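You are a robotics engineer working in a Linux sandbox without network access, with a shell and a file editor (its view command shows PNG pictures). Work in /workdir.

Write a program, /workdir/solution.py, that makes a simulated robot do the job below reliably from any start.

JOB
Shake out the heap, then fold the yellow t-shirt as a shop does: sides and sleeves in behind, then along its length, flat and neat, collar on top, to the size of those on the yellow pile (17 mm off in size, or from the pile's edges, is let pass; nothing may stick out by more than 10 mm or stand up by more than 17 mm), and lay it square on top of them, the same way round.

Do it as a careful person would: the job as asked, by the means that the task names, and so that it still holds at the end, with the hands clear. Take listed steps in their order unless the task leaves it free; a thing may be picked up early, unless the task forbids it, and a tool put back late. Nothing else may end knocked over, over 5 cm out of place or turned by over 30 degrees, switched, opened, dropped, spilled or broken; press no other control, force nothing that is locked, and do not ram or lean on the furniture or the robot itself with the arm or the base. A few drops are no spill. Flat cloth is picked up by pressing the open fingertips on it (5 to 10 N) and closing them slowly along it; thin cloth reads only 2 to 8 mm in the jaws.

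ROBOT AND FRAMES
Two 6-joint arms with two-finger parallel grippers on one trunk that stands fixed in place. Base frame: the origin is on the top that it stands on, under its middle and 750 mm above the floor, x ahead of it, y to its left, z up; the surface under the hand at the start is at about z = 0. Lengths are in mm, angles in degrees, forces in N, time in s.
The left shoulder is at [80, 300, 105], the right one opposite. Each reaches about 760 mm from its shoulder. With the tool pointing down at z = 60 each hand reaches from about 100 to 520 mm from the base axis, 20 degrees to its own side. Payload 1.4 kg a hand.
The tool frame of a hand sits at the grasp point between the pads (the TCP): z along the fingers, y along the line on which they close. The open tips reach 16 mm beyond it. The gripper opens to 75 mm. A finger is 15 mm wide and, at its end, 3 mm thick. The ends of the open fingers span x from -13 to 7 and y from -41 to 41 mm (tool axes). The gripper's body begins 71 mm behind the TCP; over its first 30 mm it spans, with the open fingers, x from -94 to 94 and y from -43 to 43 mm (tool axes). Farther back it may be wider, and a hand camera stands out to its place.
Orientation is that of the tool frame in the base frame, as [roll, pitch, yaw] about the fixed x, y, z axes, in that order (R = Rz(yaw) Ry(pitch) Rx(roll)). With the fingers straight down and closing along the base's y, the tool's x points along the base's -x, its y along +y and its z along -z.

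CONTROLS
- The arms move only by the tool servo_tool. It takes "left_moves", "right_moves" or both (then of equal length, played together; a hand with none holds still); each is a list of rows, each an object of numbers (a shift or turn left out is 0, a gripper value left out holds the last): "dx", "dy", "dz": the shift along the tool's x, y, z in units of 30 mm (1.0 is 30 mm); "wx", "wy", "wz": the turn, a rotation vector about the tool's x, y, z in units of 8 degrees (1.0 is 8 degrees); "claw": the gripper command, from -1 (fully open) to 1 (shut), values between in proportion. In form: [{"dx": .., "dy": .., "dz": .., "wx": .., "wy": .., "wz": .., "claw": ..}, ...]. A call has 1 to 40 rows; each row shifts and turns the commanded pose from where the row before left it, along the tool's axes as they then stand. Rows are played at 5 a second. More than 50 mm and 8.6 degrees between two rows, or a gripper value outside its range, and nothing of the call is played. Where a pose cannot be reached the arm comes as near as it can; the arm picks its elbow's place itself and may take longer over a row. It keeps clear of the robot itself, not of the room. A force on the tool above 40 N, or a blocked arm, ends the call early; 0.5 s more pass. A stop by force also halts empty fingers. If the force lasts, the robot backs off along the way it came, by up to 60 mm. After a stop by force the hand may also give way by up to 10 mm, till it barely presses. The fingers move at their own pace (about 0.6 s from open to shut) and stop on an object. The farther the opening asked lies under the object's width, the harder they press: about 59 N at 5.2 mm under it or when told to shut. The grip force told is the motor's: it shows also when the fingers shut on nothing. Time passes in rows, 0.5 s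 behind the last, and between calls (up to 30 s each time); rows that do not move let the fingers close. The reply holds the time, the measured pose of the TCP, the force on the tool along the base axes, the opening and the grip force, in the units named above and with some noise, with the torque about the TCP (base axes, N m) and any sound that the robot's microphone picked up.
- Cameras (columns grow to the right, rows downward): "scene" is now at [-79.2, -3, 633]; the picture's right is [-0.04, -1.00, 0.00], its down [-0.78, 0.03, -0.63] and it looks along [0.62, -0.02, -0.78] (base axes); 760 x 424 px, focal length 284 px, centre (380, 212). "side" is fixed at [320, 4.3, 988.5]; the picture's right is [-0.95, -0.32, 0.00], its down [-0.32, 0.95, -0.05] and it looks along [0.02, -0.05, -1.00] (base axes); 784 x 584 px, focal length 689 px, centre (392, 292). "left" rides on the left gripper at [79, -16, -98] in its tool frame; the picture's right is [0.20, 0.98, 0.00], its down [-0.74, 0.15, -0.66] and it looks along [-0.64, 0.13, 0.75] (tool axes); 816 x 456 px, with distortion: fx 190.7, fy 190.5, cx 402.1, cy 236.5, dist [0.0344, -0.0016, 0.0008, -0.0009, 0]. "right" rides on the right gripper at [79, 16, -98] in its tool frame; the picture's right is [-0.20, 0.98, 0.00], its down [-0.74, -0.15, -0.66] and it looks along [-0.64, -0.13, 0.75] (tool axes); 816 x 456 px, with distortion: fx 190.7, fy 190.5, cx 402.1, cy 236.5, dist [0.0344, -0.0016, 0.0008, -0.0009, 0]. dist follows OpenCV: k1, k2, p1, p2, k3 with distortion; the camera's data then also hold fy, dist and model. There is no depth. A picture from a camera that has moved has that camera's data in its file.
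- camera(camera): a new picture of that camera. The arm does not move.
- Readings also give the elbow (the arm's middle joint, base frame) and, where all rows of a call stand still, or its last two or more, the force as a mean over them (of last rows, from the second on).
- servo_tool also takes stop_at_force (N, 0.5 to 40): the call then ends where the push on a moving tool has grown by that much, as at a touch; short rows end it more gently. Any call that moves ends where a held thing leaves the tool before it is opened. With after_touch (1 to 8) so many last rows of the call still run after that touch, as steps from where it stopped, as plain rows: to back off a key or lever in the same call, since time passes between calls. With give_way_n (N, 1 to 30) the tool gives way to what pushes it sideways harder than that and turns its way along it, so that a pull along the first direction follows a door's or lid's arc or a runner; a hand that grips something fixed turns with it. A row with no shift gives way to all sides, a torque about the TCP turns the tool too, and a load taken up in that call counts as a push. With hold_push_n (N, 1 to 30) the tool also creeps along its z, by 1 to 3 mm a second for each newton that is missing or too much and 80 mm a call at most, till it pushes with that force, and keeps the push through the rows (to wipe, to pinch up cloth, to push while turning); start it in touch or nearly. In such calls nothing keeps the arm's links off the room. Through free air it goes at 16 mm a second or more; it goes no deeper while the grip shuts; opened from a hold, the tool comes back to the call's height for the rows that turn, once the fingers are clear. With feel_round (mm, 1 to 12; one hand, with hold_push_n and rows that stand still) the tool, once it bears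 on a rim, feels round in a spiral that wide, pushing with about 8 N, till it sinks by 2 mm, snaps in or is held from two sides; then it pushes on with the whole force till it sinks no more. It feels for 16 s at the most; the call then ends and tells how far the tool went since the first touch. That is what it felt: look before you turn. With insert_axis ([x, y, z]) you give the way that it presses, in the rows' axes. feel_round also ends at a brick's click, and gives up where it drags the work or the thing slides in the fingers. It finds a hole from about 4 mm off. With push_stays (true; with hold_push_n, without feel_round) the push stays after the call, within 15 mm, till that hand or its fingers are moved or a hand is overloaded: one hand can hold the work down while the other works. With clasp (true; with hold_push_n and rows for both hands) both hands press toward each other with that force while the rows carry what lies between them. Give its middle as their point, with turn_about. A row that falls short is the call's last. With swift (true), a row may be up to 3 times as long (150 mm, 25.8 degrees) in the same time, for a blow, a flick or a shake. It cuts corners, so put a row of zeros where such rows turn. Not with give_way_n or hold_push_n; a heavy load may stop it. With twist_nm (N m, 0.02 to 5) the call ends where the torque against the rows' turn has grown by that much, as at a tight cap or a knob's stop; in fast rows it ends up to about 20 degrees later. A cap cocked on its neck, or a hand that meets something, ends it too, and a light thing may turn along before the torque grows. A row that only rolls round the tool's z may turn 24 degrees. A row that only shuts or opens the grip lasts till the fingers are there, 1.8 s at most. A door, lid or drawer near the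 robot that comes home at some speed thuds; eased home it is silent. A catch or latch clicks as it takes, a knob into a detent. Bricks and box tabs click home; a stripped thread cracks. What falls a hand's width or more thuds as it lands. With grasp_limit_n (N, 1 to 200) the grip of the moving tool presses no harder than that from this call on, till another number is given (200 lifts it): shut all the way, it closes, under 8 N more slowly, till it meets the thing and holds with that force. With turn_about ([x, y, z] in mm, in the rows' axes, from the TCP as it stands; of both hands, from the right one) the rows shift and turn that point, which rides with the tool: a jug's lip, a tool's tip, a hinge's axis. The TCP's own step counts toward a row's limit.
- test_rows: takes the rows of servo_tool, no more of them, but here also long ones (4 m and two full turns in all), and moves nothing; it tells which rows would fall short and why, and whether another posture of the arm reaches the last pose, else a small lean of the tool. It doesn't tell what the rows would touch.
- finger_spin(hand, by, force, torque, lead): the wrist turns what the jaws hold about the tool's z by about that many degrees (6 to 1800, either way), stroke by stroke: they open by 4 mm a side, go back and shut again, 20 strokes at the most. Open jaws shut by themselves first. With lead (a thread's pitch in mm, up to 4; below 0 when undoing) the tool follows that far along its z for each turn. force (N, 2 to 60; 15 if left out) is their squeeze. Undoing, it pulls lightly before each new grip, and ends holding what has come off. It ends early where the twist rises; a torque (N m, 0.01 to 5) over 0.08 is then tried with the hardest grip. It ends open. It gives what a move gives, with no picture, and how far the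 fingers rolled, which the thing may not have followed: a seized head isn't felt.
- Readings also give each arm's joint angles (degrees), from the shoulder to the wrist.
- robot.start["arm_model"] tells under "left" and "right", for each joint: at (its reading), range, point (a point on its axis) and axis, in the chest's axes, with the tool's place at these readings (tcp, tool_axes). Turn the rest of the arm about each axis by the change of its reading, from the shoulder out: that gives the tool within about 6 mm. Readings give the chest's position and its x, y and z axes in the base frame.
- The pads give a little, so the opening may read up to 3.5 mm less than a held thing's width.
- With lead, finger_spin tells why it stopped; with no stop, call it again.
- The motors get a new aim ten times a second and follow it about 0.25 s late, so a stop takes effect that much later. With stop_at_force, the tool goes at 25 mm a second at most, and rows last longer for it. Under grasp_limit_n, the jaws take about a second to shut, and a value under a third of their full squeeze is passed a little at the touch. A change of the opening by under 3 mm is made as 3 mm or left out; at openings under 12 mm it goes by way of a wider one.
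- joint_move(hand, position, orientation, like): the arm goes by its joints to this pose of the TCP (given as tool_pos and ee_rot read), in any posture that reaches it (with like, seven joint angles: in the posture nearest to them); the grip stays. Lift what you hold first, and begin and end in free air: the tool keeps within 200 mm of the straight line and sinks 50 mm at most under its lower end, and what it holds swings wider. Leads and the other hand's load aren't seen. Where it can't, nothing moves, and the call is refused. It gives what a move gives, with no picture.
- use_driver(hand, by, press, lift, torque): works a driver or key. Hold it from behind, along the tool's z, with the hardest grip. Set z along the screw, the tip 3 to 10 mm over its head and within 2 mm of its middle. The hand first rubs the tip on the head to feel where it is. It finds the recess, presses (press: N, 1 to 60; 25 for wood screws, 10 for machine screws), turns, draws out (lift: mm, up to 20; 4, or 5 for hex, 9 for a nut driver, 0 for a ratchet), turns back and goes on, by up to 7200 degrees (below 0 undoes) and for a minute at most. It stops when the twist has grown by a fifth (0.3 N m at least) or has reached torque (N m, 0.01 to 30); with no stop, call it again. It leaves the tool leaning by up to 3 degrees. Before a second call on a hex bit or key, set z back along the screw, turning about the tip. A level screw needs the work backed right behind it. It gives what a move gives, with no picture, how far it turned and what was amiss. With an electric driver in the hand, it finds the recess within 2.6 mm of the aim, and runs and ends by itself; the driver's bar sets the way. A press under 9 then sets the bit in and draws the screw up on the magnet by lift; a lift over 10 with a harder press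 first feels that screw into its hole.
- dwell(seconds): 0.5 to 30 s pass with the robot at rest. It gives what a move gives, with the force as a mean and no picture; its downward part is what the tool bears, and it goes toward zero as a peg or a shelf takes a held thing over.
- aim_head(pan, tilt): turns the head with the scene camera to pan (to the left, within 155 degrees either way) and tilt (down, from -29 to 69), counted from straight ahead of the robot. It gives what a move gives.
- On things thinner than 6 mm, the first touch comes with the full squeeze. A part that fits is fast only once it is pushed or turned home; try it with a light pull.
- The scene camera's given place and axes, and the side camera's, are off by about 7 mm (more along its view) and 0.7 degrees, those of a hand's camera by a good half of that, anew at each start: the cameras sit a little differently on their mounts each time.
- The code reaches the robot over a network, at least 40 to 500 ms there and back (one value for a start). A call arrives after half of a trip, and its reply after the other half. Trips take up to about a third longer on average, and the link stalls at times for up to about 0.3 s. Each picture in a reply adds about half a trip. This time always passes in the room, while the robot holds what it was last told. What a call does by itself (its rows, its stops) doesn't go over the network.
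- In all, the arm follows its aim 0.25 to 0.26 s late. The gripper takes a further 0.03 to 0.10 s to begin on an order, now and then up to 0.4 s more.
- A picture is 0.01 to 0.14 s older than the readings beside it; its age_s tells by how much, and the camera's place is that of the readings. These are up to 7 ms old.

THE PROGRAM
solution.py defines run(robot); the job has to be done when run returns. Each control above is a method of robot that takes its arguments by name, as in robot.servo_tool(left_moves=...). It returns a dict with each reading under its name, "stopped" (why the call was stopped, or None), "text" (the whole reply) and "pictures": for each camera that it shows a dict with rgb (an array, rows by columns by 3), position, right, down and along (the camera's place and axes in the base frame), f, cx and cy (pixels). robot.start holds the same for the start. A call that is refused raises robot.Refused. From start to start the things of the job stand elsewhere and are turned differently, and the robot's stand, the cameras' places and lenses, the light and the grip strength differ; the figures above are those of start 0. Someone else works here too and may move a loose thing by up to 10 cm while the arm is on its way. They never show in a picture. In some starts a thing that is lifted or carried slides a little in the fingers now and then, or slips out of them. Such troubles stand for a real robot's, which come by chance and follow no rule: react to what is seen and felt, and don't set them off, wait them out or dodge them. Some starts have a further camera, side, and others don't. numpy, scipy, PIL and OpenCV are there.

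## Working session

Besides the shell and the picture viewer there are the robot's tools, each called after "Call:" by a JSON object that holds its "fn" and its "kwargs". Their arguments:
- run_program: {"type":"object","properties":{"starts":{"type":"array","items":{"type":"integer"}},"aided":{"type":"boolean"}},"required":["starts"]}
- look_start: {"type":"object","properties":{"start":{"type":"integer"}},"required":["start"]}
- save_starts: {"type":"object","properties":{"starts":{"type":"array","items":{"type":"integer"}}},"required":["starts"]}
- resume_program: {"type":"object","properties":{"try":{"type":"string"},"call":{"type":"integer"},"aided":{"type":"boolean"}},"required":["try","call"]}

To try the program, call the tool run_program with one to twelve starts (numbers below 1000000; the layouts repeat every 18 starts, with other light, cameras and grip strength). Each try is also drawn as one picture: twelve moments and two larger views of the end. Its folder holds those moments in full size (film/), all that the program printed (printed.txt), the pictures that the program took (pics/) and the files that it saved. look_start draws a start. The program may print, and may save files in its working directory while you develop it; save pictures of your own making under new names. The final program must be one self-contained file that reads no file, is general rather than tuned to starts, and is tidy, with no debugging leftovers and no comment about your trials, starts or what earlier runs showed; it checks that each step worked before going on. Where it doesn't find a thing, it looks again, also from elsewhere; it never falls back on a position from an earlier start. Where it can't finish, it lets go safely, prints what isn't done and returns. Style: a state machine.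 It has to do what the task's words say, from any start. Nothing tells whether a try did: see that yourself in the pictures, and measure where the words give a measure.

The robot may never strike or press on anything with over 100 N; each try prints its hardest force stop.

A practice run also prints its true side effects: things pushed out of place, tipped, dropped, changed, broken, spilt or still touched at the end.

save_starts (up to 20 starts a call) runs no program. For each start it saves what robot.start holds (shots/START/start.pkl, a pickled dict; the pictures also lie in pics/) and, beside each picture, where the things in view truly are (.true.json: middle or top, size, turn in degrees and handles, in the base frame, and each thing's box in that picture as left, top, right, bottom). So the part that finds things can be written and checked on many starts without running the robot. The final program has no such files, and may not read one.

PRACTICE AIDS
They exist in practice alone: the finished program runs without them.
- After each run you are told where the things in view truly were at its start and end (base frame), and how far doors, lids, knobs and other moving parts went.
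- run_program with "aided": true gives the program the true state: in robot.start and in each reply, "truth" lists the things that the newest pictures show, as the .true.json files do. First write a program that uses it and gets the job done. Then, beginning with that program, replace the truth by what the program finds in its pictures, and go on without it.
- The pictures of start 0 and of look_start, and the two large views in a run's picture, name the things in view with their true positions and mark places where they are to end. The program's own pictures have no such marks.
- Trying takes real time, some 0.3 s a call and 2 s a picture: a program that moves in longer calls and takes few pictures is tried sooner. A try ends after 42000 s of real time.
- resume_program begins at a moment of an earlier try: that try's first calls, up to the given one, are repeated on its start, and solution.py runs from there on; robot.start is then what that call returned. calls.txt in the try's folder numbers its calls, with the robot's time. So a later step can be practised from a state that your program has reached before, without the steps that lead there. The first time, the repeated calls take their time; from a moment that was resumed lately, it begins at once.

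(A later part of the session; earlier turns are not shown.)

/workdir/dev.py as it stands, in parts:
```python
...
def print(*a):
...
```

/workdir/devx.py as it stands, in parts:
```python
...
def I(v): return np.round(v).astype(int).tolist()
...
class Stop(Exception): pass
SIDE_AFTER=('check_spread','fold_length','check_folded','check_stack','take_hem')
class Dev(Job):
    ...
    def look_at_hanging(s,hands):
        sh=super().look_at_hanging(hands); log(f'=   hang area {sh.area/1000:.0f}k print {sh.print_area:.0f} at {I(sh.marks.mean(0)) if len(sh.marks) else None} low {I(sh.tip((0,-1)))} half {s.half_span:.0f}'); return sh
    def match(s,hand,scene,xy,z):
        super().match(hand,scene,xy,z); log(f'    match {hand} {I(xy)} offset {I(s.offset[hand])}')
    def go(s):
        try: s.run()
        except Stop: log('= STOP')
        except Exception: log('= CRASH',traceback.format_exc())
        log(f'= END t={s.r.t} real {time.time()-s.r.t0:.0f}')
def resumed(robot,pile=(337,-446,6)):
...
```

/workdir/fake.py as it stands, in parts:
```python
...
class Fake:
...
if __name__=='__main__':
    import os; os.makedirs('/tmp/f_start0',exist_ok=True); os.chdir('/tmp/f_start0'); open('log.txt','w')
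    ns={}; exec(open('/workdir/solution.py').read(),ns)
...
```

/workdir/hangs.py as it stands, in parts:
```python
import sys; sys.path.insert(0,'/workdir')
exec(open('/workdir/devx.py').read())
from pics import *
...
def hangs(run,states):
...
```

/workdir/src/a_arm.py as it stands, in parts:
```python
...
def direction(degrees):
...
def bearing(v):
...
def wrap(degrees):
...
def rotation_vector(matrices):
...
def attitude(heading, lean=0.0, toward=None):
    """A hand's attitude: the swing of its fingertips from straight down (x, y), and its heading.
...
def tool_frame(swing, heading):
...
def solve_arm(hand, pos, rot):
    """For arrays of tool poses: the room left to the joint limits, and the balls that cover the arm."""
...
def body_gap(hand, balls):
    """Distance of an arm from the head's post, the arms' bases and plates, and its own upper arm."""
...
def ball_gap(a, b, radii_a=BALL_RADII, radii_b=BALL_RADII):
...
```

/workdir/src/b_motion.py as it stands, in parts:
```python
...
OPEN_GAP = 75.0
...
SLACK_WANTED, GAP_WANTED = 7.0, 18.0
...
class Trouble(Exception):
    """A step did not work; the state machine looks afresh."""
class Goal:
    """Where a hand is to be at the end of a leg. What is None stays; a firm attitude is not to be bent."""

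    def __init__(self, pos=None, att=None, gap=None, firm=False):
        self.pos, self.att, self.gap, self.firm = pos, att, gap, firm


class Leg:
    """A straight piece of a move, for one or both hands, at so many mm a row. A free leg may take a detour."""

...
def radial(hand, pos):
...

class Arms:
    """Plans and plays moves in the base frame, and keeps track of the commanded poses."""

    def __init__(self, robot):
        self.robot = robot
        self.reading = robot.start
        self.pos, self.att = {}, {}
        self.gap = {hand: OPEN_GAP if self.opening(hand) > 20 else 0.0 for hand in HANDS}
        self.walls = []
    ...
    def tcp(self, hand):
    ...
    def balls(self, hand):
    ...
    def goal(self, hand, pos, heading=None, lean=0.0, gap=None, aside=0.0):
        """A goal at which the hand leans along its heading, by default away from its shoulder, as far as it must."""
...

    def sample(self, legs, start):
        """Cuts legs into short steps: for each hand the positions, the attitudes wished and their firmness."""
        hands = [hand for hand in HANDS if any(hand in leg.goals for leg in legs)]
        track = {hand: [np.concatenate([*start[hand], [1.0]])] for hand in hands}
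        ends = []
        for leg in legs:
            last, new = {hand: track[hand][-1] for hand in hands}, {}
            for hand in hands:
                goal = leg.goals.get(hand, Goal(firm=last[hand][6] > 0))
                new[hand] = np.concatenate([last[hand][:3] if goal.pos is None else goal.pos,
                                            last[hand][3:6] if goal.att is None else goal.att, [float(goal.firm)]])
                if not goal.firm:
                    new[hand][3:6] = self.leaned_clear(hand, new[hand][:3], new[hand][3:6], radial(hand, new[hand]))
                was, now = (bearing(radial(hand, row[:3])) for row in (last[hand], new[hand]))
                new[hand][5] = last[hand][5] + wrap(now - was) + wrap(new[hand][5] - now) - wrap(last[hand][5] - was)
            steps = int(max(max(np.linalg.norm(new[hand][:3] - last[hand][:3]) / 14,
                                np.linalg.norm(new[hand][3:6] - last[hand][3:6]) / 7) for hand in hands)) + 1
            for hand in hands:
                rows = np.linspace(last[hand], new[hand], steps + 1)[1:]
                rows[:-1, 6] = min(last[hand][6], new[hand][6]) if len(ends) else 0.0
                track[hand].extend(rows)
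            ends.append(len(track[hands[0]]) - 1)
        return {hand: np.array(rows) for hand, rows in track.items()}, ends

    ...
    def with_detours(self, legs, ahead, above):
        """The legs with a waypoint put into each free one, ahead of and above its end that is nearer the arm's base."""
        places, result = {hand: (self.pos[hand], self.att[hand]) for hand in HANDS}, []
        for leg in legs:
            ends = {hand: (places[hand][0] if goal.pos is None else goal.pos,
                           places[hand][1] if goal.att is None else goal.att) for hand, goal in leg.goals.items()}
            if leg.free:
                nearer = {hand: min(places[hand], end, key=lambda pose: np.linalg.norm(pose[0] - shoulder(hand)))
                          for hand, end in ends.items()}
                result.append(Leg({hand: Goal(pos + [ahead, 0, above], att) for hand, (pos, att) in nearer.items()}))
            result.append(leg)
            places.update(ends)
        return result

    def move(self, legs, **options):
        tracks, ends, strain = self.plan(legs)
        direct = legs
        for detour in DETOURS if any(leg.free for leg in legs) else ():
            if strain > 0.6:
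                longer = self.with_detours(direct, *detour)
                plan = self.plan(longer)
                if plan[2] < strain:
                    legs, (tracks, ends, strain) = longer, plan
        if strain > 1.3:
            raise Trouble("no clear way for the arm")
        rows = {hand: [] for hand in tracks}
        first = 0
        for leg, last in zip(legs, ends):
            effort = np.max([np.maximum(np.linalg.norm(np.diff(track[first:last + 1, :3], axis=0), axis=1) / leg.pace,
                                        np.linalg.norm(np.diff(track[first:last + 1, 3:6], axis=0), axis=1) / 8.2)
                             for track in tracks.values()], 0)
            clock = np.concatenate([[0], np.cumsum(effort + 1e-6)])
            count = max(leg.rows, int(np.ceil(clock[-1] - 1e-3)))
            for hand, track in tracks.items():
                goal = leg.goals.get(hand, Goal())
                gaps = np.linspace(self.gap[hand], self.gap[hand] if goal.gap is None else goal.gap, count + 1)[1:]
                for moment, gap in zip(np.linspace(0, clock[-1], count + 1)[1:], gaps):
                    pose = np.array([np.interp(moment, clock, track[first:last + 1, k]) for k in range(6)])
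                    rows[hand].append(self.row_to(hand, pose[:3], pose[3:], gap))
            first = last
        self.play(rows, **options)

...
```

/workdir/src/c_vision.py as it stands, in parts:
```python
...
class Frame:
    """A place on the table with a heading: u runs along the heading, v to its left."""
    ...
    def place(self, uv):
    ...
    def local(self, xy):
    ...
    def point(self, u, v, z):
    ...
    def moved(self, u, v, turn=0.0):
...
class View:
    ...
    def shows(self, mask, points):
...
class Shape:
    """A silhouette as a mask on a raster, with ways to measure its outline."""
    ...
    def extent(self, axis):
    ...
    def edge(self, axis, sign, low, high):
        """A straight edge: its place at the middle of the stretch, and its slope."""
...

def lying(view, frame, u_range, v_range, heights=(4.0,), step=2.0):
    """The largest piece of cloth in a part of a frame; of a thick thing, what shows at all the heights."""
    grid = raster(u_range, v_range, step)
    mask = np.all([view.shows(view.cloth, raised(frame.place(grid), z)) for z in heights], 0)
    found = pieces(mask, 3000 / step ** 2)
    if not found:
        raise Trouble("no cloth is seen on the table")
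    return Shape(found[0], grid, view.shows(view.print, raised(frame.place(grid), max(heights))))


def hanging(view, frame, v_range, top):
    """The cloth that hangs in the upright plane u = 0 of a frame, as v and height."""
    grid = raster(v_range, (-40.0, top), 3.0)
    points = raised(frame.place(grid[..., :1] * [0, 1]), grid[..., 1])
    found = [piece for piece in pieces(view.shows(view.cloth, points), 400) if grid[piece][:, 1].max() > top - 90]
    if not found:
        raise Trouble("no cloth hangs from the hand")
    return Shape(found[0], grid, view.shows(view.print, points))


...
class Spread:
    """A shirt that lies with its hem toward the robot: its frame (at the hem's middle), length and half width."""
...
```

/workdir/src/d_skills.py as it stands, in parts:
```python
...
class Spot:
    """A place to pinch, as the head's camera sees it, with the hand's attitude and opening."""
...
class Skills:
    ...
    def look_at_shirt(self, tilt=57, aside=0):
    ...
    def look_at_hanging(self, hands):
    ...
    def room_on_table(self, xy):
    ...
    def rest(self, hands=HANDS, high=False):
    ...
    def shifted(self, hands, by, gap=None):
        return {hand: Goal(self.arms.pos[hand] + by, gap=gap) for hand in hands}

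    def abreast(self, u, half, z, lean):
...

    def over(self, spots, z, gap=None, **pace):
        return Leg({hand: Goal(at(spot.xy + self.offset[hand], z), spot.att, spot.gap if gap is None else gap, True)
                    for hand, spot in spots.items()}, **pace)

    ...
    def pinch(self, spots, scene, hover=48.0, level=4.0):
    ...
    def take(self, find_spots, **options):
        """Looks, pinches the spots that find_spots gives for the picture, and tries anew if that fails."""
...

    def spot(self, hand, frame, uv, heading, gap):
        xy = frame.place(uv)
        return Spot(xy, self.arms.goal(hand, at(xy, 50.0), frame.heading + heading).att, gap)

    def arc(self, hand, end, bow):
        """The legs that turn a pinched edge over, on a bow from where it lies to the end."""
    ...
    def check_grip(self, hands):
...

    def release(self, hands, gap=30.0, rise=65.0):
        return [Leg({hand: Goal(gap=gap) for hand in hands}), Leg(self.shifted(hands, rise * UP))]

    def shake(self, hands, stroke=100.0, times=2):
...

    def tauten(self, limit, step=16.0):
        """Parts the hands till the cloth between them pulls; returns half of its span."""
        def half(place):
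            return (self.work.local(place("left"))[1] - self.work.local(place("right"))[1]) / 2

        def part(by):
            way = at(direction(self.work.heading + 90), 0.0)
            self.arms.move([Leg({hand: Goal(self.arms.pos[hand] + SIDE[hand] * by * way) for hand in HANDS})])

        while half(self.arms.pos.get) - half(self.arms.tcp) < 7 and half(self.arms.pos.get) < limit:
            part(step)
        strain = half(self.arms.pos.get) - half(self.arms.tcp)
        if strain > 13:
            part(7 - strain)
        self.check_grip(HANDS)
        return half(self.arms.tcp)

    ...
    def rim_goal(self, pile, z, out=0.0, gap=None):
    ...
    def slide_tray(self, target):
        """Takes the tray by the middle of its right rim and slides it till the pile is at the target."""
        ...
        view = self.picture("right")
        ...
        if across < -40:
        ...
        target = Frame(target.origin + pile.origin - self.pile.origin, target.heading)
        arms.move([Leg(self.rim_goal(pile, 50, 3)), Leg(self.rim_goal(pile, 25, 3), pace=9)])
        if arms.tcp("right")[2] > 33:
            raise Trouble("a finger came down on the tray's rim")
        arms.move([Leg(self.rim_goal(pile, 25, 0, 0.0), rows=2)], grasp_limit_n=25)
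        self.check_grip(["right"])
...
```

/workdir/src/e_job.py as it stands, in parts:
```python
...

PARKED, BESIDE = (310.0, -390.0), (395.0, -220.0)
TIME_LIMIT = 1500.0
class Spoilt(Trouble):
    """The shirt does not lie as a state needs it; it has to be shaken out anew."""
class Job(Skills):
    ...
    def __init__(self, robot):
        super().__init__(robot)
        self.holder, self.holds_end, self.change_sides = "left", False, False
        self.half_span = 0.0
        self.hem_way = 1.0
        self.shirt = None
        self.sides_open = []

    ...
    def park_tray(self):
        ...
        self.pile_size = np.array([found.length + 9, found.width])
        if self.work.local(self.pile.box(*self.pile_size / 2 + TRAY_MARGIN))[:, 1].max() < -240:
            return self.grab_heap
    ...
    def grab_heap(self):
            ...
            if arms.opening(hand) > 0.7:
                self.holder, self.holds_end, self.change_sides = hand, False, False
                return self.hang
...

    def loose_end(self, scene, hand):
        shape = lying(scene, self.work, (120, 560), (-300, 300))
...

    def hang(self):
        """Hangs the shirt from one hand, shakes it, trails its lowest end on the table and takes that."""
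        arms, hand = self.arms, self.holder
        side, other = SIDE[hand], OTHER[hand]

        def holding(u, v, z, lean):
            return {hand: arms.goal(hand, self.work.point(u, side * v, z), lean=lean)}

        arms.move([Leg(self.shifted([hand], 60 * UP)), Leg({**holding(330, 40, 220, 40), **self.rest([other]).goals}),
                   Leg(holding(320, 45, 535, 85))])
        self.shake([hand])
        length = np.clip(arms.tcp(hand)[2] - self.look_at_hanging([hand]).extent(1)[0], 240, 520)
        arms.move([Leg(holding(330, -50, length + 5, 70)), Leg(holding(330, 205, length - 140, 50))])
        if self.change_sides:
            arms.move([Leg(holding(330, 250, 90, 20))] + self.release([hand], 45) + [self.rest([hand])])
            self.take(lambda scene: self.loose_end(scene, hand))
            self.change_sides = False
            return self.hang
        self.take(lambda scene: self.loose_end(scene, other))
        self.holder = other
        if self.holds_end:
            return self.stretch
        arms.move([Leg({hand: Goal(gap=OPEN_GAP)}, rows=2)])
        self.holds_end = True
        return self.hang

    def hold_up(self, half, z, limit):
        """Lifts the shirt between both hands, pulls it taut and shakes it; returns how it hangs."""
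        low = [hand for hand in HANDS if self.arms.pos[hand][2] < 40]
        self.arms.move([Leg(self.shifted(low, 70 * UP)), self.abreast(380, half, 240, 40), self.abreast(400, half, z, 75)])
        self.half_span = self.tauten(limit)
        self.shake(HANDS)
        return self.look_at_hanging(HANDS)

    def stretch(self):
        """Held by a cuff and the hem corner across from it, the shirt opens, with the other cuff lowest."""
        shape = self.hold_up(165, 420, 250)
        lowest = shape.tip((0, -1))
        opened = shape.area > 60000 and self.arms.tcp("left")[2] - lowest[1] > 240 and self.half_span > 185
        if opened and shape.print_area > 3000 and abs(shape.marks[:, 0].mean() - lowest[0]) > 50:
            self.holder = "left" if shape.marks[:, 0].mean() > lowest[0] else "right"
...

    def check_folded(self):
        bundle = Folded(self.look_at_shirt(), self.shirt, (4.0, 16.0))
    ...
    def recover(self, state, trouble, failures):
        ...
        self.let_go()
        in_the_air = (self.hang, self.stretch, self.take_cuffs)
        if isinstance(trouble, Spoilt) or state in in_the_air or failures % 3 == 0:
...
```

View /workdir/v/a.png

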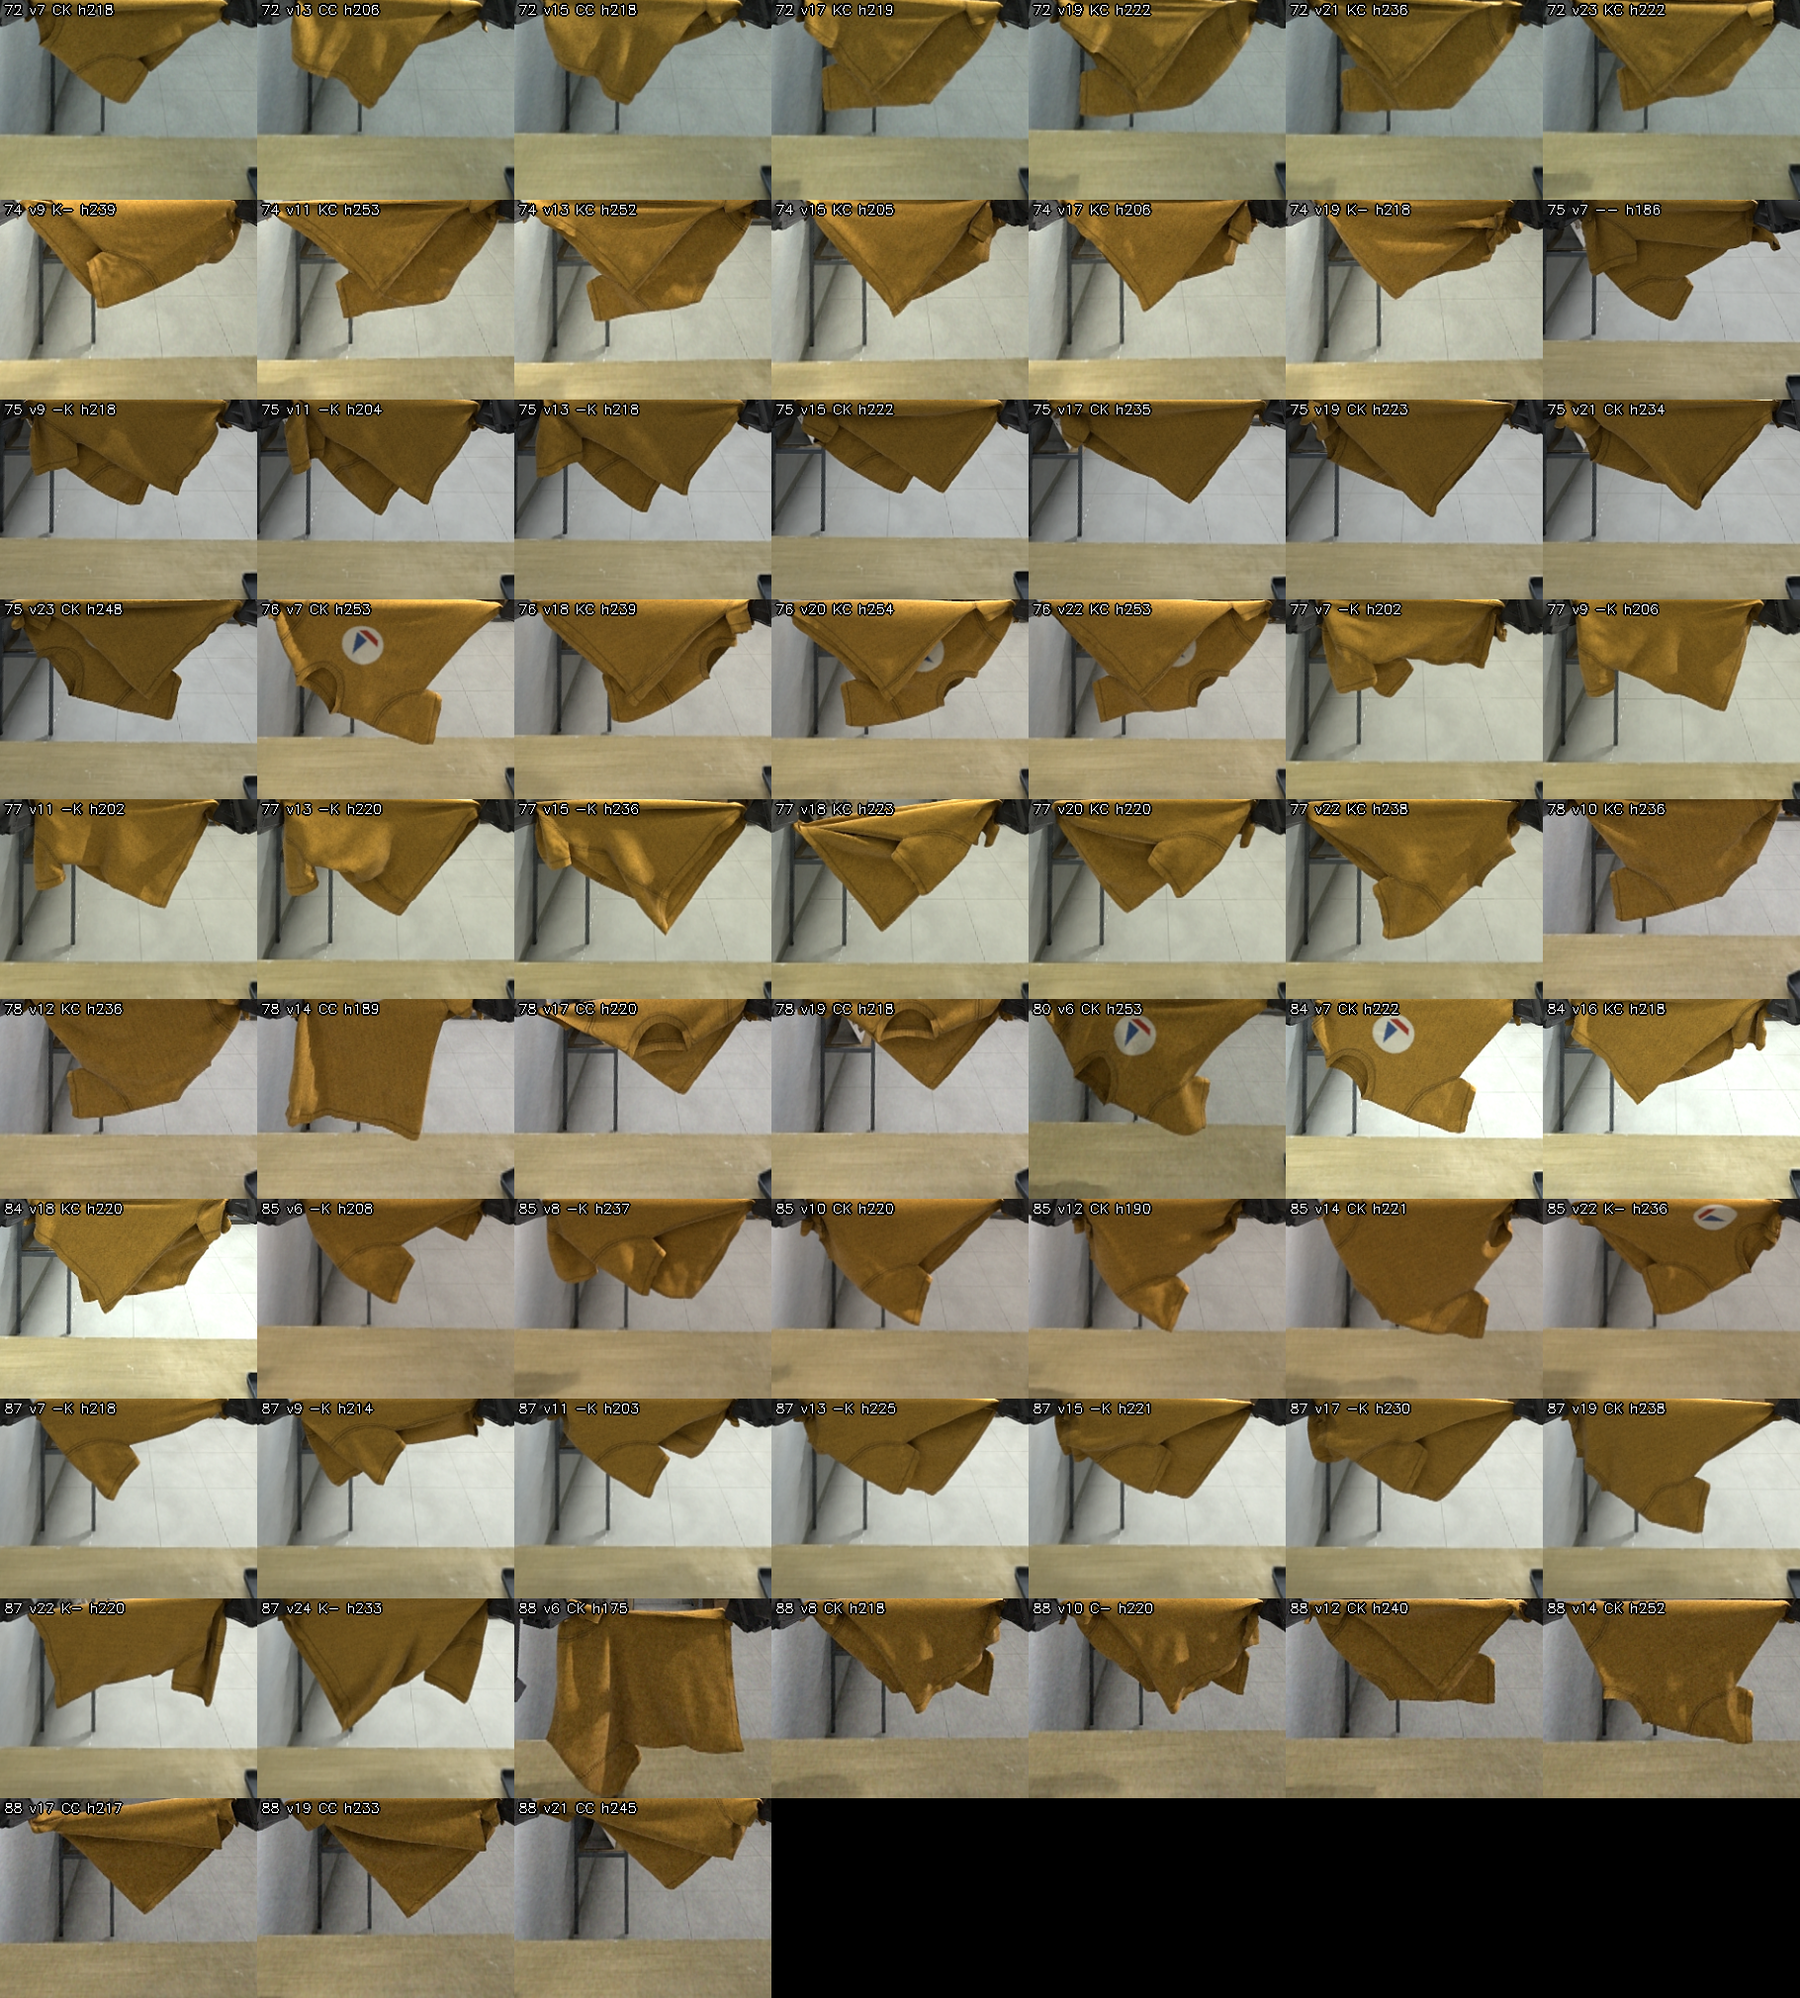

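```bash
cd /workdir && python3 - <<'E'
s=open('src/b_motion.py').read()
s=s.replace('''    def sample(self, legs, start):''','''    def stance(self, wishes, play=45.0):
        """For hands that are to pinch at (place, heading): the nearest clear attitudes with level fingertips."""
        turns, leans = (a.ravel() for a in np.meshgrid(np.linspace(-play, play, 19), np.arange(-10.0, 51.0, 5.0)))
        options = []
        for hand, (xy, heading) in wishes.items():
            atts = np.array([attitude(heading + turn, lean) for turn, lean in zip(turns, leans)])
            frames = tool_frame(atts[:, :2], atts[:, 2])
            strain = np.max([self.strain(hand, at(xy, z), frames) for z in (TIP, 55.0)], 0)
            cost = 12 * strain + 12 * strain ** 2 + (turns / 30) ** 2 + (leans / 30) ** 2
            best = np.argsort(cost)[:70]
            options.append((atts[best], cost[best], solve_arm(hand, at(xy, TIP), frames[best])[1]))
        if len(options) == 1:
            return dict(zip(wishes, options[0][0]))
        (atts, cost, balls), (other_atts, other_cost, other_balls) = options
        crowding = np.maximum(1.4 - ball_gap(balls[:, None], other_balls) / GAP_WANTED, 0)
        total = cost[:, None] + other_cost + 12 * crowding + 12 * crowding ** 2
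        first, second = np.unravel_index(total.argmin(), total.shape)
        return dict(zip(wishes, (atts[first], other_atts[second])))

    def sample(self, legs, start):''')
open('src/b_motion.py','w').write(s)

s=open('src/d_skills.py').read()
s=s.replace('''    def spot(self, hand, frame, uv, heading, gap):
        xy = frame.place(uv)
        return Spot(xy, self.arms.goal(hand, at(xy, 50.0), frame.heading + heading).att, gap)
''','''    def spots(self, frame, wishes, gap, play=45.0):
        """The spots for hands that are to pinch at (u, v, heading) of a frame."""
        places = {hand: frame.place(wish[:2]) for hand, wish in wishes.items()}
        atts = self.arms.stance({hand: (places[hand] + self.offset[hand], frame.heading + wish[2])
                                 for hand, wish in wishes.items()}, play)
        return {hand: Spot(places[hand], atts[hand], gap) for hand in wishes}

    def tip_spot(self, hand, shape, way):
        """The spot at which the fingers straddle the tip of the cloth that points farthest in a direction."""
        tip = shape.tip(way)
        inward = shape.inward(tip)
        straight = bearing(radial(hand, self.work.place(tip))) - self.work.heading
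        heading = straight + np.clip(wrap(2 * (bearing(inward) - straight)) / 2, -45, 45)
        return self.spots(self.work, {hand: (*(tip + 14 * inward), heading)}, 42.0)
''')
s=s.replace('''    def over(self, spots''','''    def along_hem(self, u, half, z, lean, twist=90.0, **pace):
        """A leg for hands that hold the hem flat between their pads."""
        heading = self.work.heading
        return Leg({hand: Goal(self.work.point(u, SIDE[hand] * half, z), attitude(heading - SIDE[hand] * twist, lean, heading))
                    for hand in HANDS}, **pace)

    def over(self, spots''')
s=s.replace("def tauten(self, limit, step=16.0):","def tauten(self, limit, step=20.0):")
s=s.replace('''        arms.move([Leg(self.rim_goal(pile, 50, 3)), Leg(self.rim_goal(pile, 25, 3), pace=9)])
        if arms.tcp("right")[2] > 33:
            raise Trouble("a finger came down on the tray's rim")
''','''        for aside in (0.0, -6.0, 6.0):
            arms.move([Leg(self.rim_goal(pile, 50, 6 + aside)), Leg(self.rim_goal(pile, 25, 6 + aside), pace=9)])
            if arms.tcp("right")[2] < 33:
                pile, target = pile.moved(0, -aside), target.moved(0, -aside)
                break
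            arms.move([Leg(self.shifted(["right"], 28 * UP))])
        else:
            raise Trouble("the fingers do not get down round the tray's rim")
''')
open('src/d_skills.py','w').write(s)

s=open('src/e_job.py').read()
a=s.index('    def loose_end(self'); b=s.index('    def check_folded(self')
new='''    def hang(self):
        """Hangs the shirt from one hand, shakes it, trails its lowest end on the table and takes that."""
        arms, hand = self.arms, self.holder
        side, other = SIDE[hand], OTHER[hand]

        def holding(u, v, z, lean):
            return {hand: arms.goal(hand, self.work.point(u, side * v, z), lean=lean)}

        arms.move([Leg(self.shifted([hand], 60 * UP)), Leg({**holding(330, 40, 220, 40), **self.rest([other]).goals}),
                   Leg(holding(320, 45, 535, 85))])
        self.shake([hand])
        length = np.clip(arms.tcp(hand)[2] - self.look_at_hanging([hand]).extent(1)[0], 240, 520)
        arms.move([Leg(holding(330, -50, length + 5, 70)), Leg(holding(330, 205, length - 140, 50))])
        self.take(lambda scene: self.tip_spot(other, lying(scene, self.work, (120, 560), (-300, 300)), (0, -side)))
        self.holder = other
        if self.holds_end:
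            self.trades = 0
            return self.stretch
        arms.move([Leg({hand: Goal(gap=OPEN_GAP)}, rows=2)])
        self.holds_end = True
        return self.hang

    def stretch(self):
        """Pulls the shirt taut between the hands, shakes it, and tells from its outline by what it hangs."""
        low = [hand for hand in HANDS if self.arms.pos[hand][2] < 40]
        self.arms.move([Leg(self.shifted(low, 70 * UP)), self.abreast(380, 130, 240, 40), self.abreast(400, 130, 490, 75)])
        self.half_span = self.tauten(255)
        self.shake(HANDS)
        self.drape = self.look_at_hanging(HANDS)
        depths = self.drape.depths(np.arange(-100, 101, 40))
        if self.half_span < 172 and min(depths) > 355:
            return self.set_down_hem
        if min(depths) > 255 and np.ptp(depths) < 55:
            return self.lay_hem_far
        self.trades += 1
        if self.trades > 5:
            raise Spoilt("the shirt does not come open")
        return self.trade

    def trade(self):
        """Lays the shirt out; the hand with the older grip lets go and takes the far tip on the other's side."""
        arms, keeper, other = self.arms, self.holder, OTHER[self.holder]
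        side, half = SIDE[keeper], self.half_span
        v, z = self.drape.tip((0.3 * side, -1))
        depth = np.clip(self.drape.top - z, 200, 440)
        shift = np.clip(side * v - 10, 0, 130)

        def hands_at(u, near, far, z, lean):
            return Leg({hand: arms.goal(hand, self.work.point(u, SIDE[hand] * v, z), lean=lean)
                        for hand, v in ((keeper, near), (other, min(far, 215)))})

        end = max(690 - depth - 200, 215)
        arms.move([hands_at(450, half - shift, half + shift, depth + 25, 65),
                   hands_at(end, min(max(half - shift, 135), 215), half, max(depth - 255, 50), 40)]
                  + self.release([other], 45) + [self.rest([other])])
        self.take(lambda scene: self.tip_spot(other, lying(scene, self.work, (end + 50, 600), (-250, 250)), (1, 0.3 * side)))
        self.holder = other
        return self.stretch

    def lay_hem_far(self):
        """Lays the shirt, which hangs by its sleeves, on the table with its hem away from the robot."""
        half, depth = self.half_span + 2, np.median(self.drape.depths(np.arange(-100, 101, 40)))
        self.arms.move([self.abreast(480, half, depth + 25, 60), self.abreast(480, half, depth - 10, 55),
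                        self.abreast(240, half, depth - 255, 10), self.abreast(215, half, 35, 0)]
                       + self.release(HANDS, 40, 90) + [self.rest()])
        self.hem, self.hem_way = self.work.moved(450, 0), 1.0
        return self.take_hem

    def set_down_hem(self):
        """Sets the hem down to take it anew: as it is if the print faces the robot, else turned for the hands to swap."""
        arms, half = self.arms, self.half_span

        def hands_at(u, v, z, turn, lean):
            frame = self.work.moved(u, v, turn)
            return Leg({hand: arms.goal(hand, frame.point(0, SIDE[hand] * half, z), lean=lean) for hand in HANDS})

        if self.drape.print_area > 2500:
            legs = [hands_at(440, 0, 420, 0, 65), hands_at(390, 0, 200, 0, 35), hands_at(225, 0, 35, 0, 0)]
            self.hem = self.work.moved(215, 0)
        else:
            legs = [hands_at(380, 30, 450, -45, 75), hands_at(370, 90, 380, -80, 65), hands_at(360, 110, 190, -90, 40),
                    hands_at(320, -20, 40, -102, 5)]
            self.hem = self.work.moved(318, -30, 78)
        arms.move(legs + self.release(HANDS, 40, 80) + [self.rest()])
        self.hem_way = -1.0
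        return self.take_hem

    def hem_corners(self, scene):
        """The spots on the hem, just inside its corners, at which the fingers close across it."""
        way, frame = self.hem_way, self.hem
        shape = lying(scene, frame, (-130, 130), (-240, 240))
        left, right = (shape.tip((1.4 * way, side)) for side in (1, -1))
        turn = bearing(left - right) - 90
        if not 255 < np.linalg.norm(left - right) < 355 or abs(turn) > 32:
            raise Spoilt("the hem does not lie open")
        frame = frame.moved(*(left + right) / 2, turn)
        shape = lying(scene, frame, (-90, 90), (-220, 220))
        wishes = {}
        for hand in HANDS:
            side = SIDE[hand]
            v = shape.edge(1, side, *sorted([-10 * way, -36 * way]))[0]
            u = shape.edge(0, way, *sorted([v - 30 * side, v - 6 * side]))[0]
            wishes[hand] = (u - 5 * way, v - 13 * side, -90 * side)
        self.half_span = (wishes["left"][1] - wishes["right"][1]) / 2
        return self.spots(frame, wishes, 34.0)

    def take_hem(self):
        """Shakes the shirt by the corners of its hem."""
        self.take(self.hem_corners)
        half = self.half_span = self.half_span + 4
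        self.arms.move([Leg(self.shifted(HANDS, 70 * UP)), self.along_hem(380, half - 8, 240, 45),
                        self.along_hem(420, half, 490, 82)])
        self.shake(HANDS)
        self.drape = self.look_at_hanging(HANDS)
        if min(self.drape.depths(np.arange(-100, 101, 40))) < 340:
            self.trades += 1
            return self.stretch
        return self.spread if self.drape.print_area > 2500 else self.set_down_hem

    def spread(self):
        """Draws the shirt out over the table's edge, so that it lies face down with its hem toward the robot."""
        half = self.half_span
        self.arms.move([self.along_hem(590, half, 460, 80), self.along_hem(590, half, 440, 78, rows=3),
                        self.along_hem(240, half, 118, 20, 62), self.along_hem(122, half - 2, 24, 20, 48, pace=30)]
                       + self.release(HANDS, 24, 70) + [self.rest()])
        self.hem, self.hem_way = self.work.moved(115, 0), -1.0
        return self.check_spread

    def check_spread(self):
        shirt = Spread(self.look_at_shirt(), self.hem)
        sleeves = [SIDE[hand] * shirt.shape.tip((0, SIDE[hand]))[1] for hand in HANDS]
        if shirt.shape.print_area > 1500:
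            raise Spoilt("the shirt lies face up")
        if shirt.half < 142 or min(sleeves) < shirt.half + 12 or abs(wrap(shirt.frame.heading - self.work.heading)) > 12:
            return self.take_hem
        self.shirt, self.sides_open = shirt.frame, list(HANDS)
        return self.fold_hem_corner

    # Folding

    def turn_in(self, hand, find_edge, bite, half_width, bow, z):
        """Pinches a side edge and turns it over, so that the fold comes to lie at the half width."""
        side, gap = SIDE[hand], 30.0

        def spots(scene):
            u, v = find_edge(lying(scene, self.shirt, (-40, 500), (-290, 290)), side)
            return self.spots(self.shirt, {hand: (u, v - side * (bite - gap / 2), 0.0)}, gap, 20.0)

        u, v = self.shirt.local(self.take(spots)[hand].xy)
        end = self.shirt.place([u, 2 * side * half_width - (v - side * gap / 2)]) + self.offset[hand]
        legs = self.arc(hand, at(end, z), bow)
        legs[-1].goals[hand].att = self.arms.att[hand] + at(18 * side * direction(self.shirt.heading + 90), 0.0)
        self.arms.move(legs)
        self.check_grip([hand])
        self.arms.move(self.release([hand], 22, 60, -16 * side * direction(self.shirt.heading + 90)) + [self.rest([hand])])

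    def fold_hem_corner(self):
        def corner(shape, side):
            return 35.0, shape.edge(1, side, 20, 50)[0]

        self.turn_in(self.sides_open[0], corner, 21.0, self.pile_size[1] / 2 - 24, 1.0, 27.0)
        return self.fold_sleeve

    def fold_sleeve(self):
        def cuff(shape, side):
            border = shape.border(1, side, 220, 440)
            outer = border[side * border[:, 1] > (side * border[:, 1]).max() - 32]
            return outer[len(outer) // 2]

        self.turn_in(self.sides_open[0], cuff, 23.0, self.pile_size[1] / 2 - 10, 0.9, 30.0)
        self.sides_open.pop(0)
        return self.fold_hem_corner if self.sides_open else self.fold_length

    def fold_length(self):
        """Takes the hem by its middle, where the sides overlap, and lays it on the shoulders."""
        hand, strips = "left", []

        def hem_middle(scene):
            strip = Spread(scene, self.shirt, 8.0)
            strips.append(strip)
            if strip.half > self.pile_size[1] / 2 + 15:
                raise Spoilt("the sides are not folded in")
            return self.spots(strip.frame, {hand: (10.0, 0.0, -90.0)}, 40.0, 15.0)

        self.take(hem_middle, level=8.0)
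        strip, frame = strips[-1], strips[-1].frame
        on_table = self.room_on_table(frame.place([strip.length, 0])) > 8
        length = strip.length if on_table else 2 * self.pile_size[0] - 6
        end = 2 * (length - self.pile_size[0] - 4) - 34

        def carried(u, z, lean):
            return Leg({hand: Goal(at(frame.place([u, 0]) + self.offset[hand], z),
                                   attitude(frame.heading - 90, lean))}, pace=35)

        self.arms.move([carried(25, 50, 10), carried(end / 2 - 5, 180, 20), carried(end / 2 + 35, 180, 20),
                        carried(end - 15, 60, 20), carried(end, 38, 20)])
        self.check_grip([hand])
        self.arms.move(self.release([hand], 26, 60) + [self.rest()])
        self.shirt = frame.moved(length - self.pile_size[0] / 2, 0, 180)
        return self.check_folded

'''
s=s[:a]+new+s[b:]
s=s.replace('''        self.holder, self.holds_end, self.change_sides = "left", False, False
        self.half_span = 0.0
        self.hem_way = 1.0
''','''        self.holder, self.holds_end, self.trades = "left", False, 0
        self.half_span, self.drape = 0.0, None
        self.hem, self.hem_way = None, 1.0
''').replace("self.holder, self.holds_end, self.change_sides = hand, False, False","self.holder, self.holds_end = hand, False")
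s=s.replace("in_the_air = (self.hang, self.stretch, self.take_cuffs)","in_the_air = (self.hang, self.stretch, self.trade, self.lay_hem_far, self.set_down_hem, self.take_hem, self.spread)")
s=s.replace("PARKED, BESIDE = (310.0, -390.0)","PARKED, BESIDE = (310.0, -395.0)").replace(".max() < -240:",".max() < -228:")
open('src/e_job.py','w').write(s)

s=open('src/d_skills.py').read()
s=s.replace('''    def release(self, hands, gap=30.0, rise=65.0):
        return [Leg({hand: Goal(gap=gap) for hand in hands}), Leg(self.shifted(hands, rise * UP))]
''','''    def release(self, hands, gap=30.0, rise=65.0, away=(0.0, 0.0)):
        return [Leg({hand: Goal(gap=gap) for hand in hands}), Leg({hand: Goal(by=at(away, rise)) for hand in hands})]
''')
s=s.replace("return {hand: Goal(self.arms.pos[hand] + by, gap=gap) for hand in hands}","return {hand: Goal(by=by, gap=gap) for hand in hands}")
open('src/d_skills.py','w').write(s)

s=open('src/b_motion.py').read()
s=s.replace('''    """Where a hand is to be at the end of a leg. What is None stays; a firm attitude is not to be bent."""

    def __init__(self, pos=None, att=None, gap=None, firm=False):
        self.pos, self.att, self.gap, self.firm = pos, att, gap, firm
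''','''    """Where a hand is to be at the end of a leg. What is None stays; a firm attitude is not to be bent."""

    def __init__(self, pos=None, att=None, gap=None, firm=False, by=(0.0, 0.0, 0.0)):
        self.pos, self.att, self.gap, self.firm, self.by = pos, att, gap, firm, by

    def pose_from(self, pos, att):
        return (pos if self.pos is None else self.pos) + self.by, att if self.att is None else self.att
''')
s=s.replace('''                new[hand] = np.concatenate([last[hand][:3] if goal.pos is None else goal.pos,
                                            last[hand][3:6] if goal.att is None else goal.att, [float(goal.firm)]])
''','''                new[hand] = np.concatenate([*goal.pose_from(last[hand][:3], last[hand][3:6]), [float(goal.firm)]])
''')
s=s.replace('''            ends = {hand: (places[hand][0] if goal.pos is None else goal.pos,
                           places[hand][1] if goal.att is None else goal.att) for hand, goal in leg.goals.items()}
''','''            ends = {hand: goal.pose_from(*places[hand]) for hand, goal in leg.goals.items()}
''')
open('src/b_motion.py','w').write(s)

s=open('src/c_vision.py').read()
s=s.replace('''def lying(view''','''class Drape(Shape):
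    """The silhouette of cloth that hangs from a height, as v and z."""

    def __init__(self, mask, grid, marked, top):
        super().__init__(mask, grid, marked)
        self.top = top

    def depths(self, places):
        return np.array([self.top - self.points[abs(self.points[:, 0] - v) < 8, 1].min(initial=self.top) for v in places])


def lying(view''')
s=s.replace("    return Shape(found[0], grid, view.shows(view.print, points))","    return Drape(found[0], grid, view.shows(view.print, points), top)")
open('src/c_vision.py','w').write(s)
E
grep -n "self.release\|shifted" src/e_job.py | head -40; git -C /workdir status 2>/dev/null | head -1
```

```text
71:        arms.move([Leg(self.shifted([hand], 60 * UP)), Leg({**holding(330, 40, 220, 40), **self.rest([other]).goals}),
88:        self.arms.move([Leg(self.shifted(low, 70 * UP)), self.abreast(380, 130, 240, 40), self.abreast(400, 130, 490, 75)])
117:                  + self.release([other], 45) + [self.rest([other])])
127:                       + self.release(HANDS, 40, 90) + [self.rest()])
146:        arms.move(legs + self.release(HANDS, 40, 80) + [self.rest()])
173:        self.arms.move([Leg(self.shifted(HANDS, 70 * UP)), self.along_hem(380, half - 8, 240, 45),
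187:                       + self.release(HANDS, 24, 70) + [self.rest()])
217:        self.arms.move(self.release([hand], 22, 60, -16 * side * direction(self.shirt.heading + 90)) + [self.rest([hand])])
260:        self.arms.move(self.release([hand], 26, 60) + [self.rest()])
296:        arms.move([Leg(self.shifted(HANDS, 70 * UP)), self.rest()])
319:        arms.move(self.release(HANDS, 30, 70) + [self.rest(high=True)])
```

```bash
cd /workdir && cat > kintest.py <<'E'
import sys; sys.path.insert(0,'/workdir')
exec(open('/workdir/devx.py').read())
from fake import Fake
os.makedirs('/tmp/f_start0',exist_ok=True); os.chdir('/tmp/f_start0'); open('log.txt','w')
class K(Job):
    def match(s,*a): pass
    def look_at_shirt(s,*a): return None
    def tauten(s,limit): s.arms.move([s.abreast(400,s.want+6,490,75)]); return s.want
    def look_at_hanging(s,h): return s.drape
class D:
    def __init__(s,v=0,depth=300,pr=0): s.top=490; s.v=v; s.d=depth; s.print_area=pr
    def tip(s,w): return s.v,490-s.d
    def depths(s,p): return np.full(len(p),s.d)
def fresh():
    j=K(Fake((396,297,113),(398,-297,119),75)); j.pile=Frame((310,-395),0); j.pile_size=np.array([222,180.])
    j.edges=[(direction(a),o) for a,o in ((0,555),(90,425),(180,200),(-90,900))]; j.arms.walls=j.edges[1:3]
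    plan=j.arms.plan; move=j.arms.move; j.rep=[]
    def plan2(legs,start=None):
        out=plan(legs,start); txt=f'{out[2]:.1f}'
        if out[2]>0.5:
            for h,t in out[0].items():
                fr=tool_frame(t[:,3:5],t[:,5]); sl,B=solve_arm(h,t[:,:3],fr); o=out[0].get(OTHER[h])
                oB=solve_arm(OTHER[h],o[:,:3],tool_frame(o[:,3:5],o[:,5]))[1] if o is not None else j.arms.balls(OTHER[h])
                st=j.arms.strain(h,t[:,:3],fr,oB); k=st.argmax()
                if st[k]>0.45: txt+=f' <{h[0]} leg{np.searchsorted(out[1],k)} {I(t[k,:6])} sl{sl[k]:.0f} body{body_gap(h,B)[k]:.0f} oth{ball_gap(B,oB)[k]:.0f}>'.replace(', ',',')
        j.rep.append(txt); return out
    j.arms.plan=plan2; j.arms.move([j.rest()]); j.rep.clear()
    return j
def attempt(name,j,f):
    j.rep.clear()
    try: f()
    except Trouble as e: j.rep.append('TROUBLE '+str(e))
    print(name,' '.join(j.rep))
def held(j,half):
    j.arms.move([Leg({h:Goal(gap=0.) for h in HANDS}),j.abreast(380,130,240,40),j.abreast(400,half+6,490,75)]); j.half_span=half
E
cat > /tmp/t2.py <<'E'
exec(open('/workdir/kintest.py').read())
for keeper in HANDS:
  s=SIDE[keeper]
  for half,v,d in ((240,-80,300),(240,100,320),(220,0,230),(175,160,305),(175,150,430)):
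    j=fresh(); held(j,half); j.holder=keeper; j.drape=D(s*v,d); o=OTHER[keeper]
    y=s*min(v,30)
    j.take=lambda f: j.pinch(j.spots(j.work,{o:(440,y,-s*-20)},42.),None)
    def go(): j.trade(); j.want=200; j.stretch()
    attempt(f'trade {keeper} {half} {v} {d}:',j,go)
def hem(j,u=0):
    j.take=lambda f: (j.pinch(sp:=j.spots(j.hem,{h:(u,SIDE[h]*140,-90*SIDE[h]) for h in HANDS},34.),None),j.rep.append(str([I(x.att) for x in sp.values()])))
    j.half_span=140; j.take_hem()
for half,d in ((215,310),(190,380),(175,300)):
    j=fresh(); held(j,half); j.drape=D(0,d); attempt(f'lay_hem_far {half} {d}',j,lambda:(j.lay_hem_far(),hem(j),j.spread()))
attempt('again',j,lambda:hem(j,10))
for pr in (5000,0):
    j=fresh(); held(j,155); j.drape=D(0,420,pr); attempt(f'set_down {pr}',j,lambda:(j.set_down_hem(),hem(j,5)))
    attempt(f' from flat grips',j,lambda:j.set_down_hem())
E
python3 /tmp/t2.py
```

```text
trade left 240 -80 300: 0.0 0.0 0.0 0.0 0.0
trade left 240 100 320: 0.7 <r leg3 [215,-215,130,39,22,5] sl31 body11 oth221> 0.7 <r leg3 [215,-215,130,39,22,5] sl31 body11 oth221> 0.7 <r leg3 [215,-215,130,39,22,5] sl31 body11 oth221> 0.7 <r leg3 [215,-215,130,39,22,5] sl31 body11 oth221> 0.0 0.0 0.0 0.0
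trade left 220 0 230: 0.1 0.0 0.0 0.0 0.0
trade left 175 160 305: 0.0 0.0 0.0 0.0 0.0
trade left 175 150 430: 0.0 0.0 0.0 0.0 0.0
trade right 240 -80 300: 0.0 0.0 0.0 0.0 0.0
trade right 240 100 320: 0.1 0.0 0.0 0.0 0.0
trade right 220 0 230: 0.1 0.0 0.0 0.0 0.0
trade right 175 160 305: 0.0 0.0 0.0 0.0 0.0
trade right 175 150 430: 0.1 0.0 0.0 0.0 0.0
lay_hem_far 215 310 0.0 0.0 0.0 [[0, 0, -90], [0, 0, 90]] 0.0 0.0
lay_hem_far 190 380 0.0 0.0 0.0 [[0, 0, -90], [0, 0, 90]] 0.0 0.0
lay_hem_far 175 300 0.0 0.0 0.0 [[0, 0, -90], [0, 0, 90]] 0.0 0.0
again 0.0 0.3 [[-2, 5, -65], [7, 7, 45]] 0.0
set_down 5000 0.0 0.0 0.0 [[0, 0, -90], [0, 5, 90]] 0.0Traceback (most recent call last):
  File "/tmp/t2.py", line 18, in <module>
    attempt(f' from flat grips',j,lambda:j.set_down_hem())
    ~~~~~~~^^^^^^^^^^^^^^^^^^^^^^^^^^^^^^^^^^^^^^^^^^^^^^^
  File "<string>", line 31, in attempt
  File "/tmp/t2.py", line 18, in <lambda>
    attempt(f' from flat grips',j,lambda:j.set_down_hem())
                                         ~~~~~~~~~~~~~~^^
  File "/workdir/src/e_job.py", line 146, in set_down_hem
    arms.move(legs + self.release(HANDS, 40, 80) + [self.rest()])
    ~~~~~~~~~^^^^^^^^^^^^^^^^^^^^^^^^^^^^^^^^^^^^^^^^^^^^^^^^^^^^
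  File "/workdir/src/b_motion.py", line 218, in move
    self.play(rows, **options)
    ~~~~~~~~~^^^^^^^^^^^^^^^^^
  File "/workdir/src/b_motion.py", line 232, in play
    self.reading = self.robot.servo_tool(**moves, **options)
                   ~~~~~~~~~~~~~~~~~~~~~^^^^^^^^^^^^^^^^^^^^
  File "/workdir/fake.py", line 17, in servo_tool
    assert np.linalg.norm(d)<=50*m and np.linalg.norm(w)<=8.6*m,(d,w)
           ^^^^^^^^^^^^^^^^^^^^^^^^^^^^^^^^^^^^^^^^^^^^^^^^^^^^
AssertionError: (array([-0. , -6.7,  3. ]), array([ 2.3, -1.6, -8.3]))
```

```bash
cd /workdir && python3 - <<'E'
s=open('src/b_motion.py').read()
s=s.replace('''            effort = np.max([np.maximum(np.linalg.norm(np.diff(track[first:last + 1, :3], axis=0), axis=1) / leg.pace,
                                        np.linalg.norm(np.diff(track[first:last + 1, 3:6], axis=0), axis=1) / 8.2)
                             for track in tracks.values()], 0)
''','''            effort = np.max([rows_needed(track[first:last + 1], leg.pace) for track in tracks.values()], 0)
''')
s=s.replace('''class Arms:''','''def rows_needed(track, pace):
    """For each step of a track, the share of a row that its shift or its turn takes."""
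    frames = tool_frame(track[:, 3:5], track[:, 5])
    turns = np.linalg.norm(rotation_vector(np.swapaxes(frames[:-1], 1, 2) @ frames[1:]), axis=1)
    return np.maximum(np.linalg.norm(np.diff(track[:, :3], axis=0), axis=1) / pace, turns / 8.3)


class Arms:''')
open('src/b_motion.py','w').write(s)
E
python3 /tmp/t2.py | tail -5
```

```text
again 0.0 0.3 [[-2, 5, -65], [7, 7, 45]] 0.0
set_down 5000 0.0 0.0 0.0 [[0, 0, -90], [0, 5, 90]] 0.0
 from flat grips 0.0
set_down 0 0.0 0.0 0.0 [[0, 0, -12], [4, -3, 148]] 0.3
 from flat grips 0.0
```

```bash
cd /workdir && python3 - <<'E'
s=open('devx.py').read()
s=s.replace("SIDE_AFTER=('check_spread','fold_length','check_folded','check_stack','take_hem')","SIDE_AFTER=('check_spread','fold_length','check_folded','check_stack')")
s=s.replace("""    def go(s):
        try: s.run()""","""    def go(s,first=None):
        if first: s.survey=getattr(s,first)
        try: s.run()""")
s=s.replace("""low {I(sh.tip((0,-1)))} half {s.half_span:.0f}')""","""depths {I(sh.depths(np.arange(-100,101,40)))} half {s.half_span:.0f}')""")
open('devx.py','w').write(s)
E
cat > solution.py <<'E'
exec(open('/workdir/devx.py').read())
@guarded
def run(robot):
    j=resumed(robot); j.max_troubles=1; j.stop_at='fetch_tray'
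    j.hem=Frame((440,10)); j.go('take_hem')
E
python3 dryx.py '012_start26/pics/*scene.png' 0 | head -20
```

```text
= take_hem t=0 #0
   >> 
   >> 
   >> 
   >> 
= CRASH Traceback (most recent call last):
  File "<string>", line 61, in go
  File "/workdir/src/e_job.py", line 346, in run
    state = self.step(state)
  File "<string>", line 50, in step
  File "/workdir/src/e_job.py", line 177, in take_hem
    if min(self.drape.depths(np.arange(-100, 101, 40))) < 340:
           ^^^^^^^^^^^^^^^^^
AttributeError: 'NoneType' object has no attribute 'depths'

= END t=9.2 real 0
```

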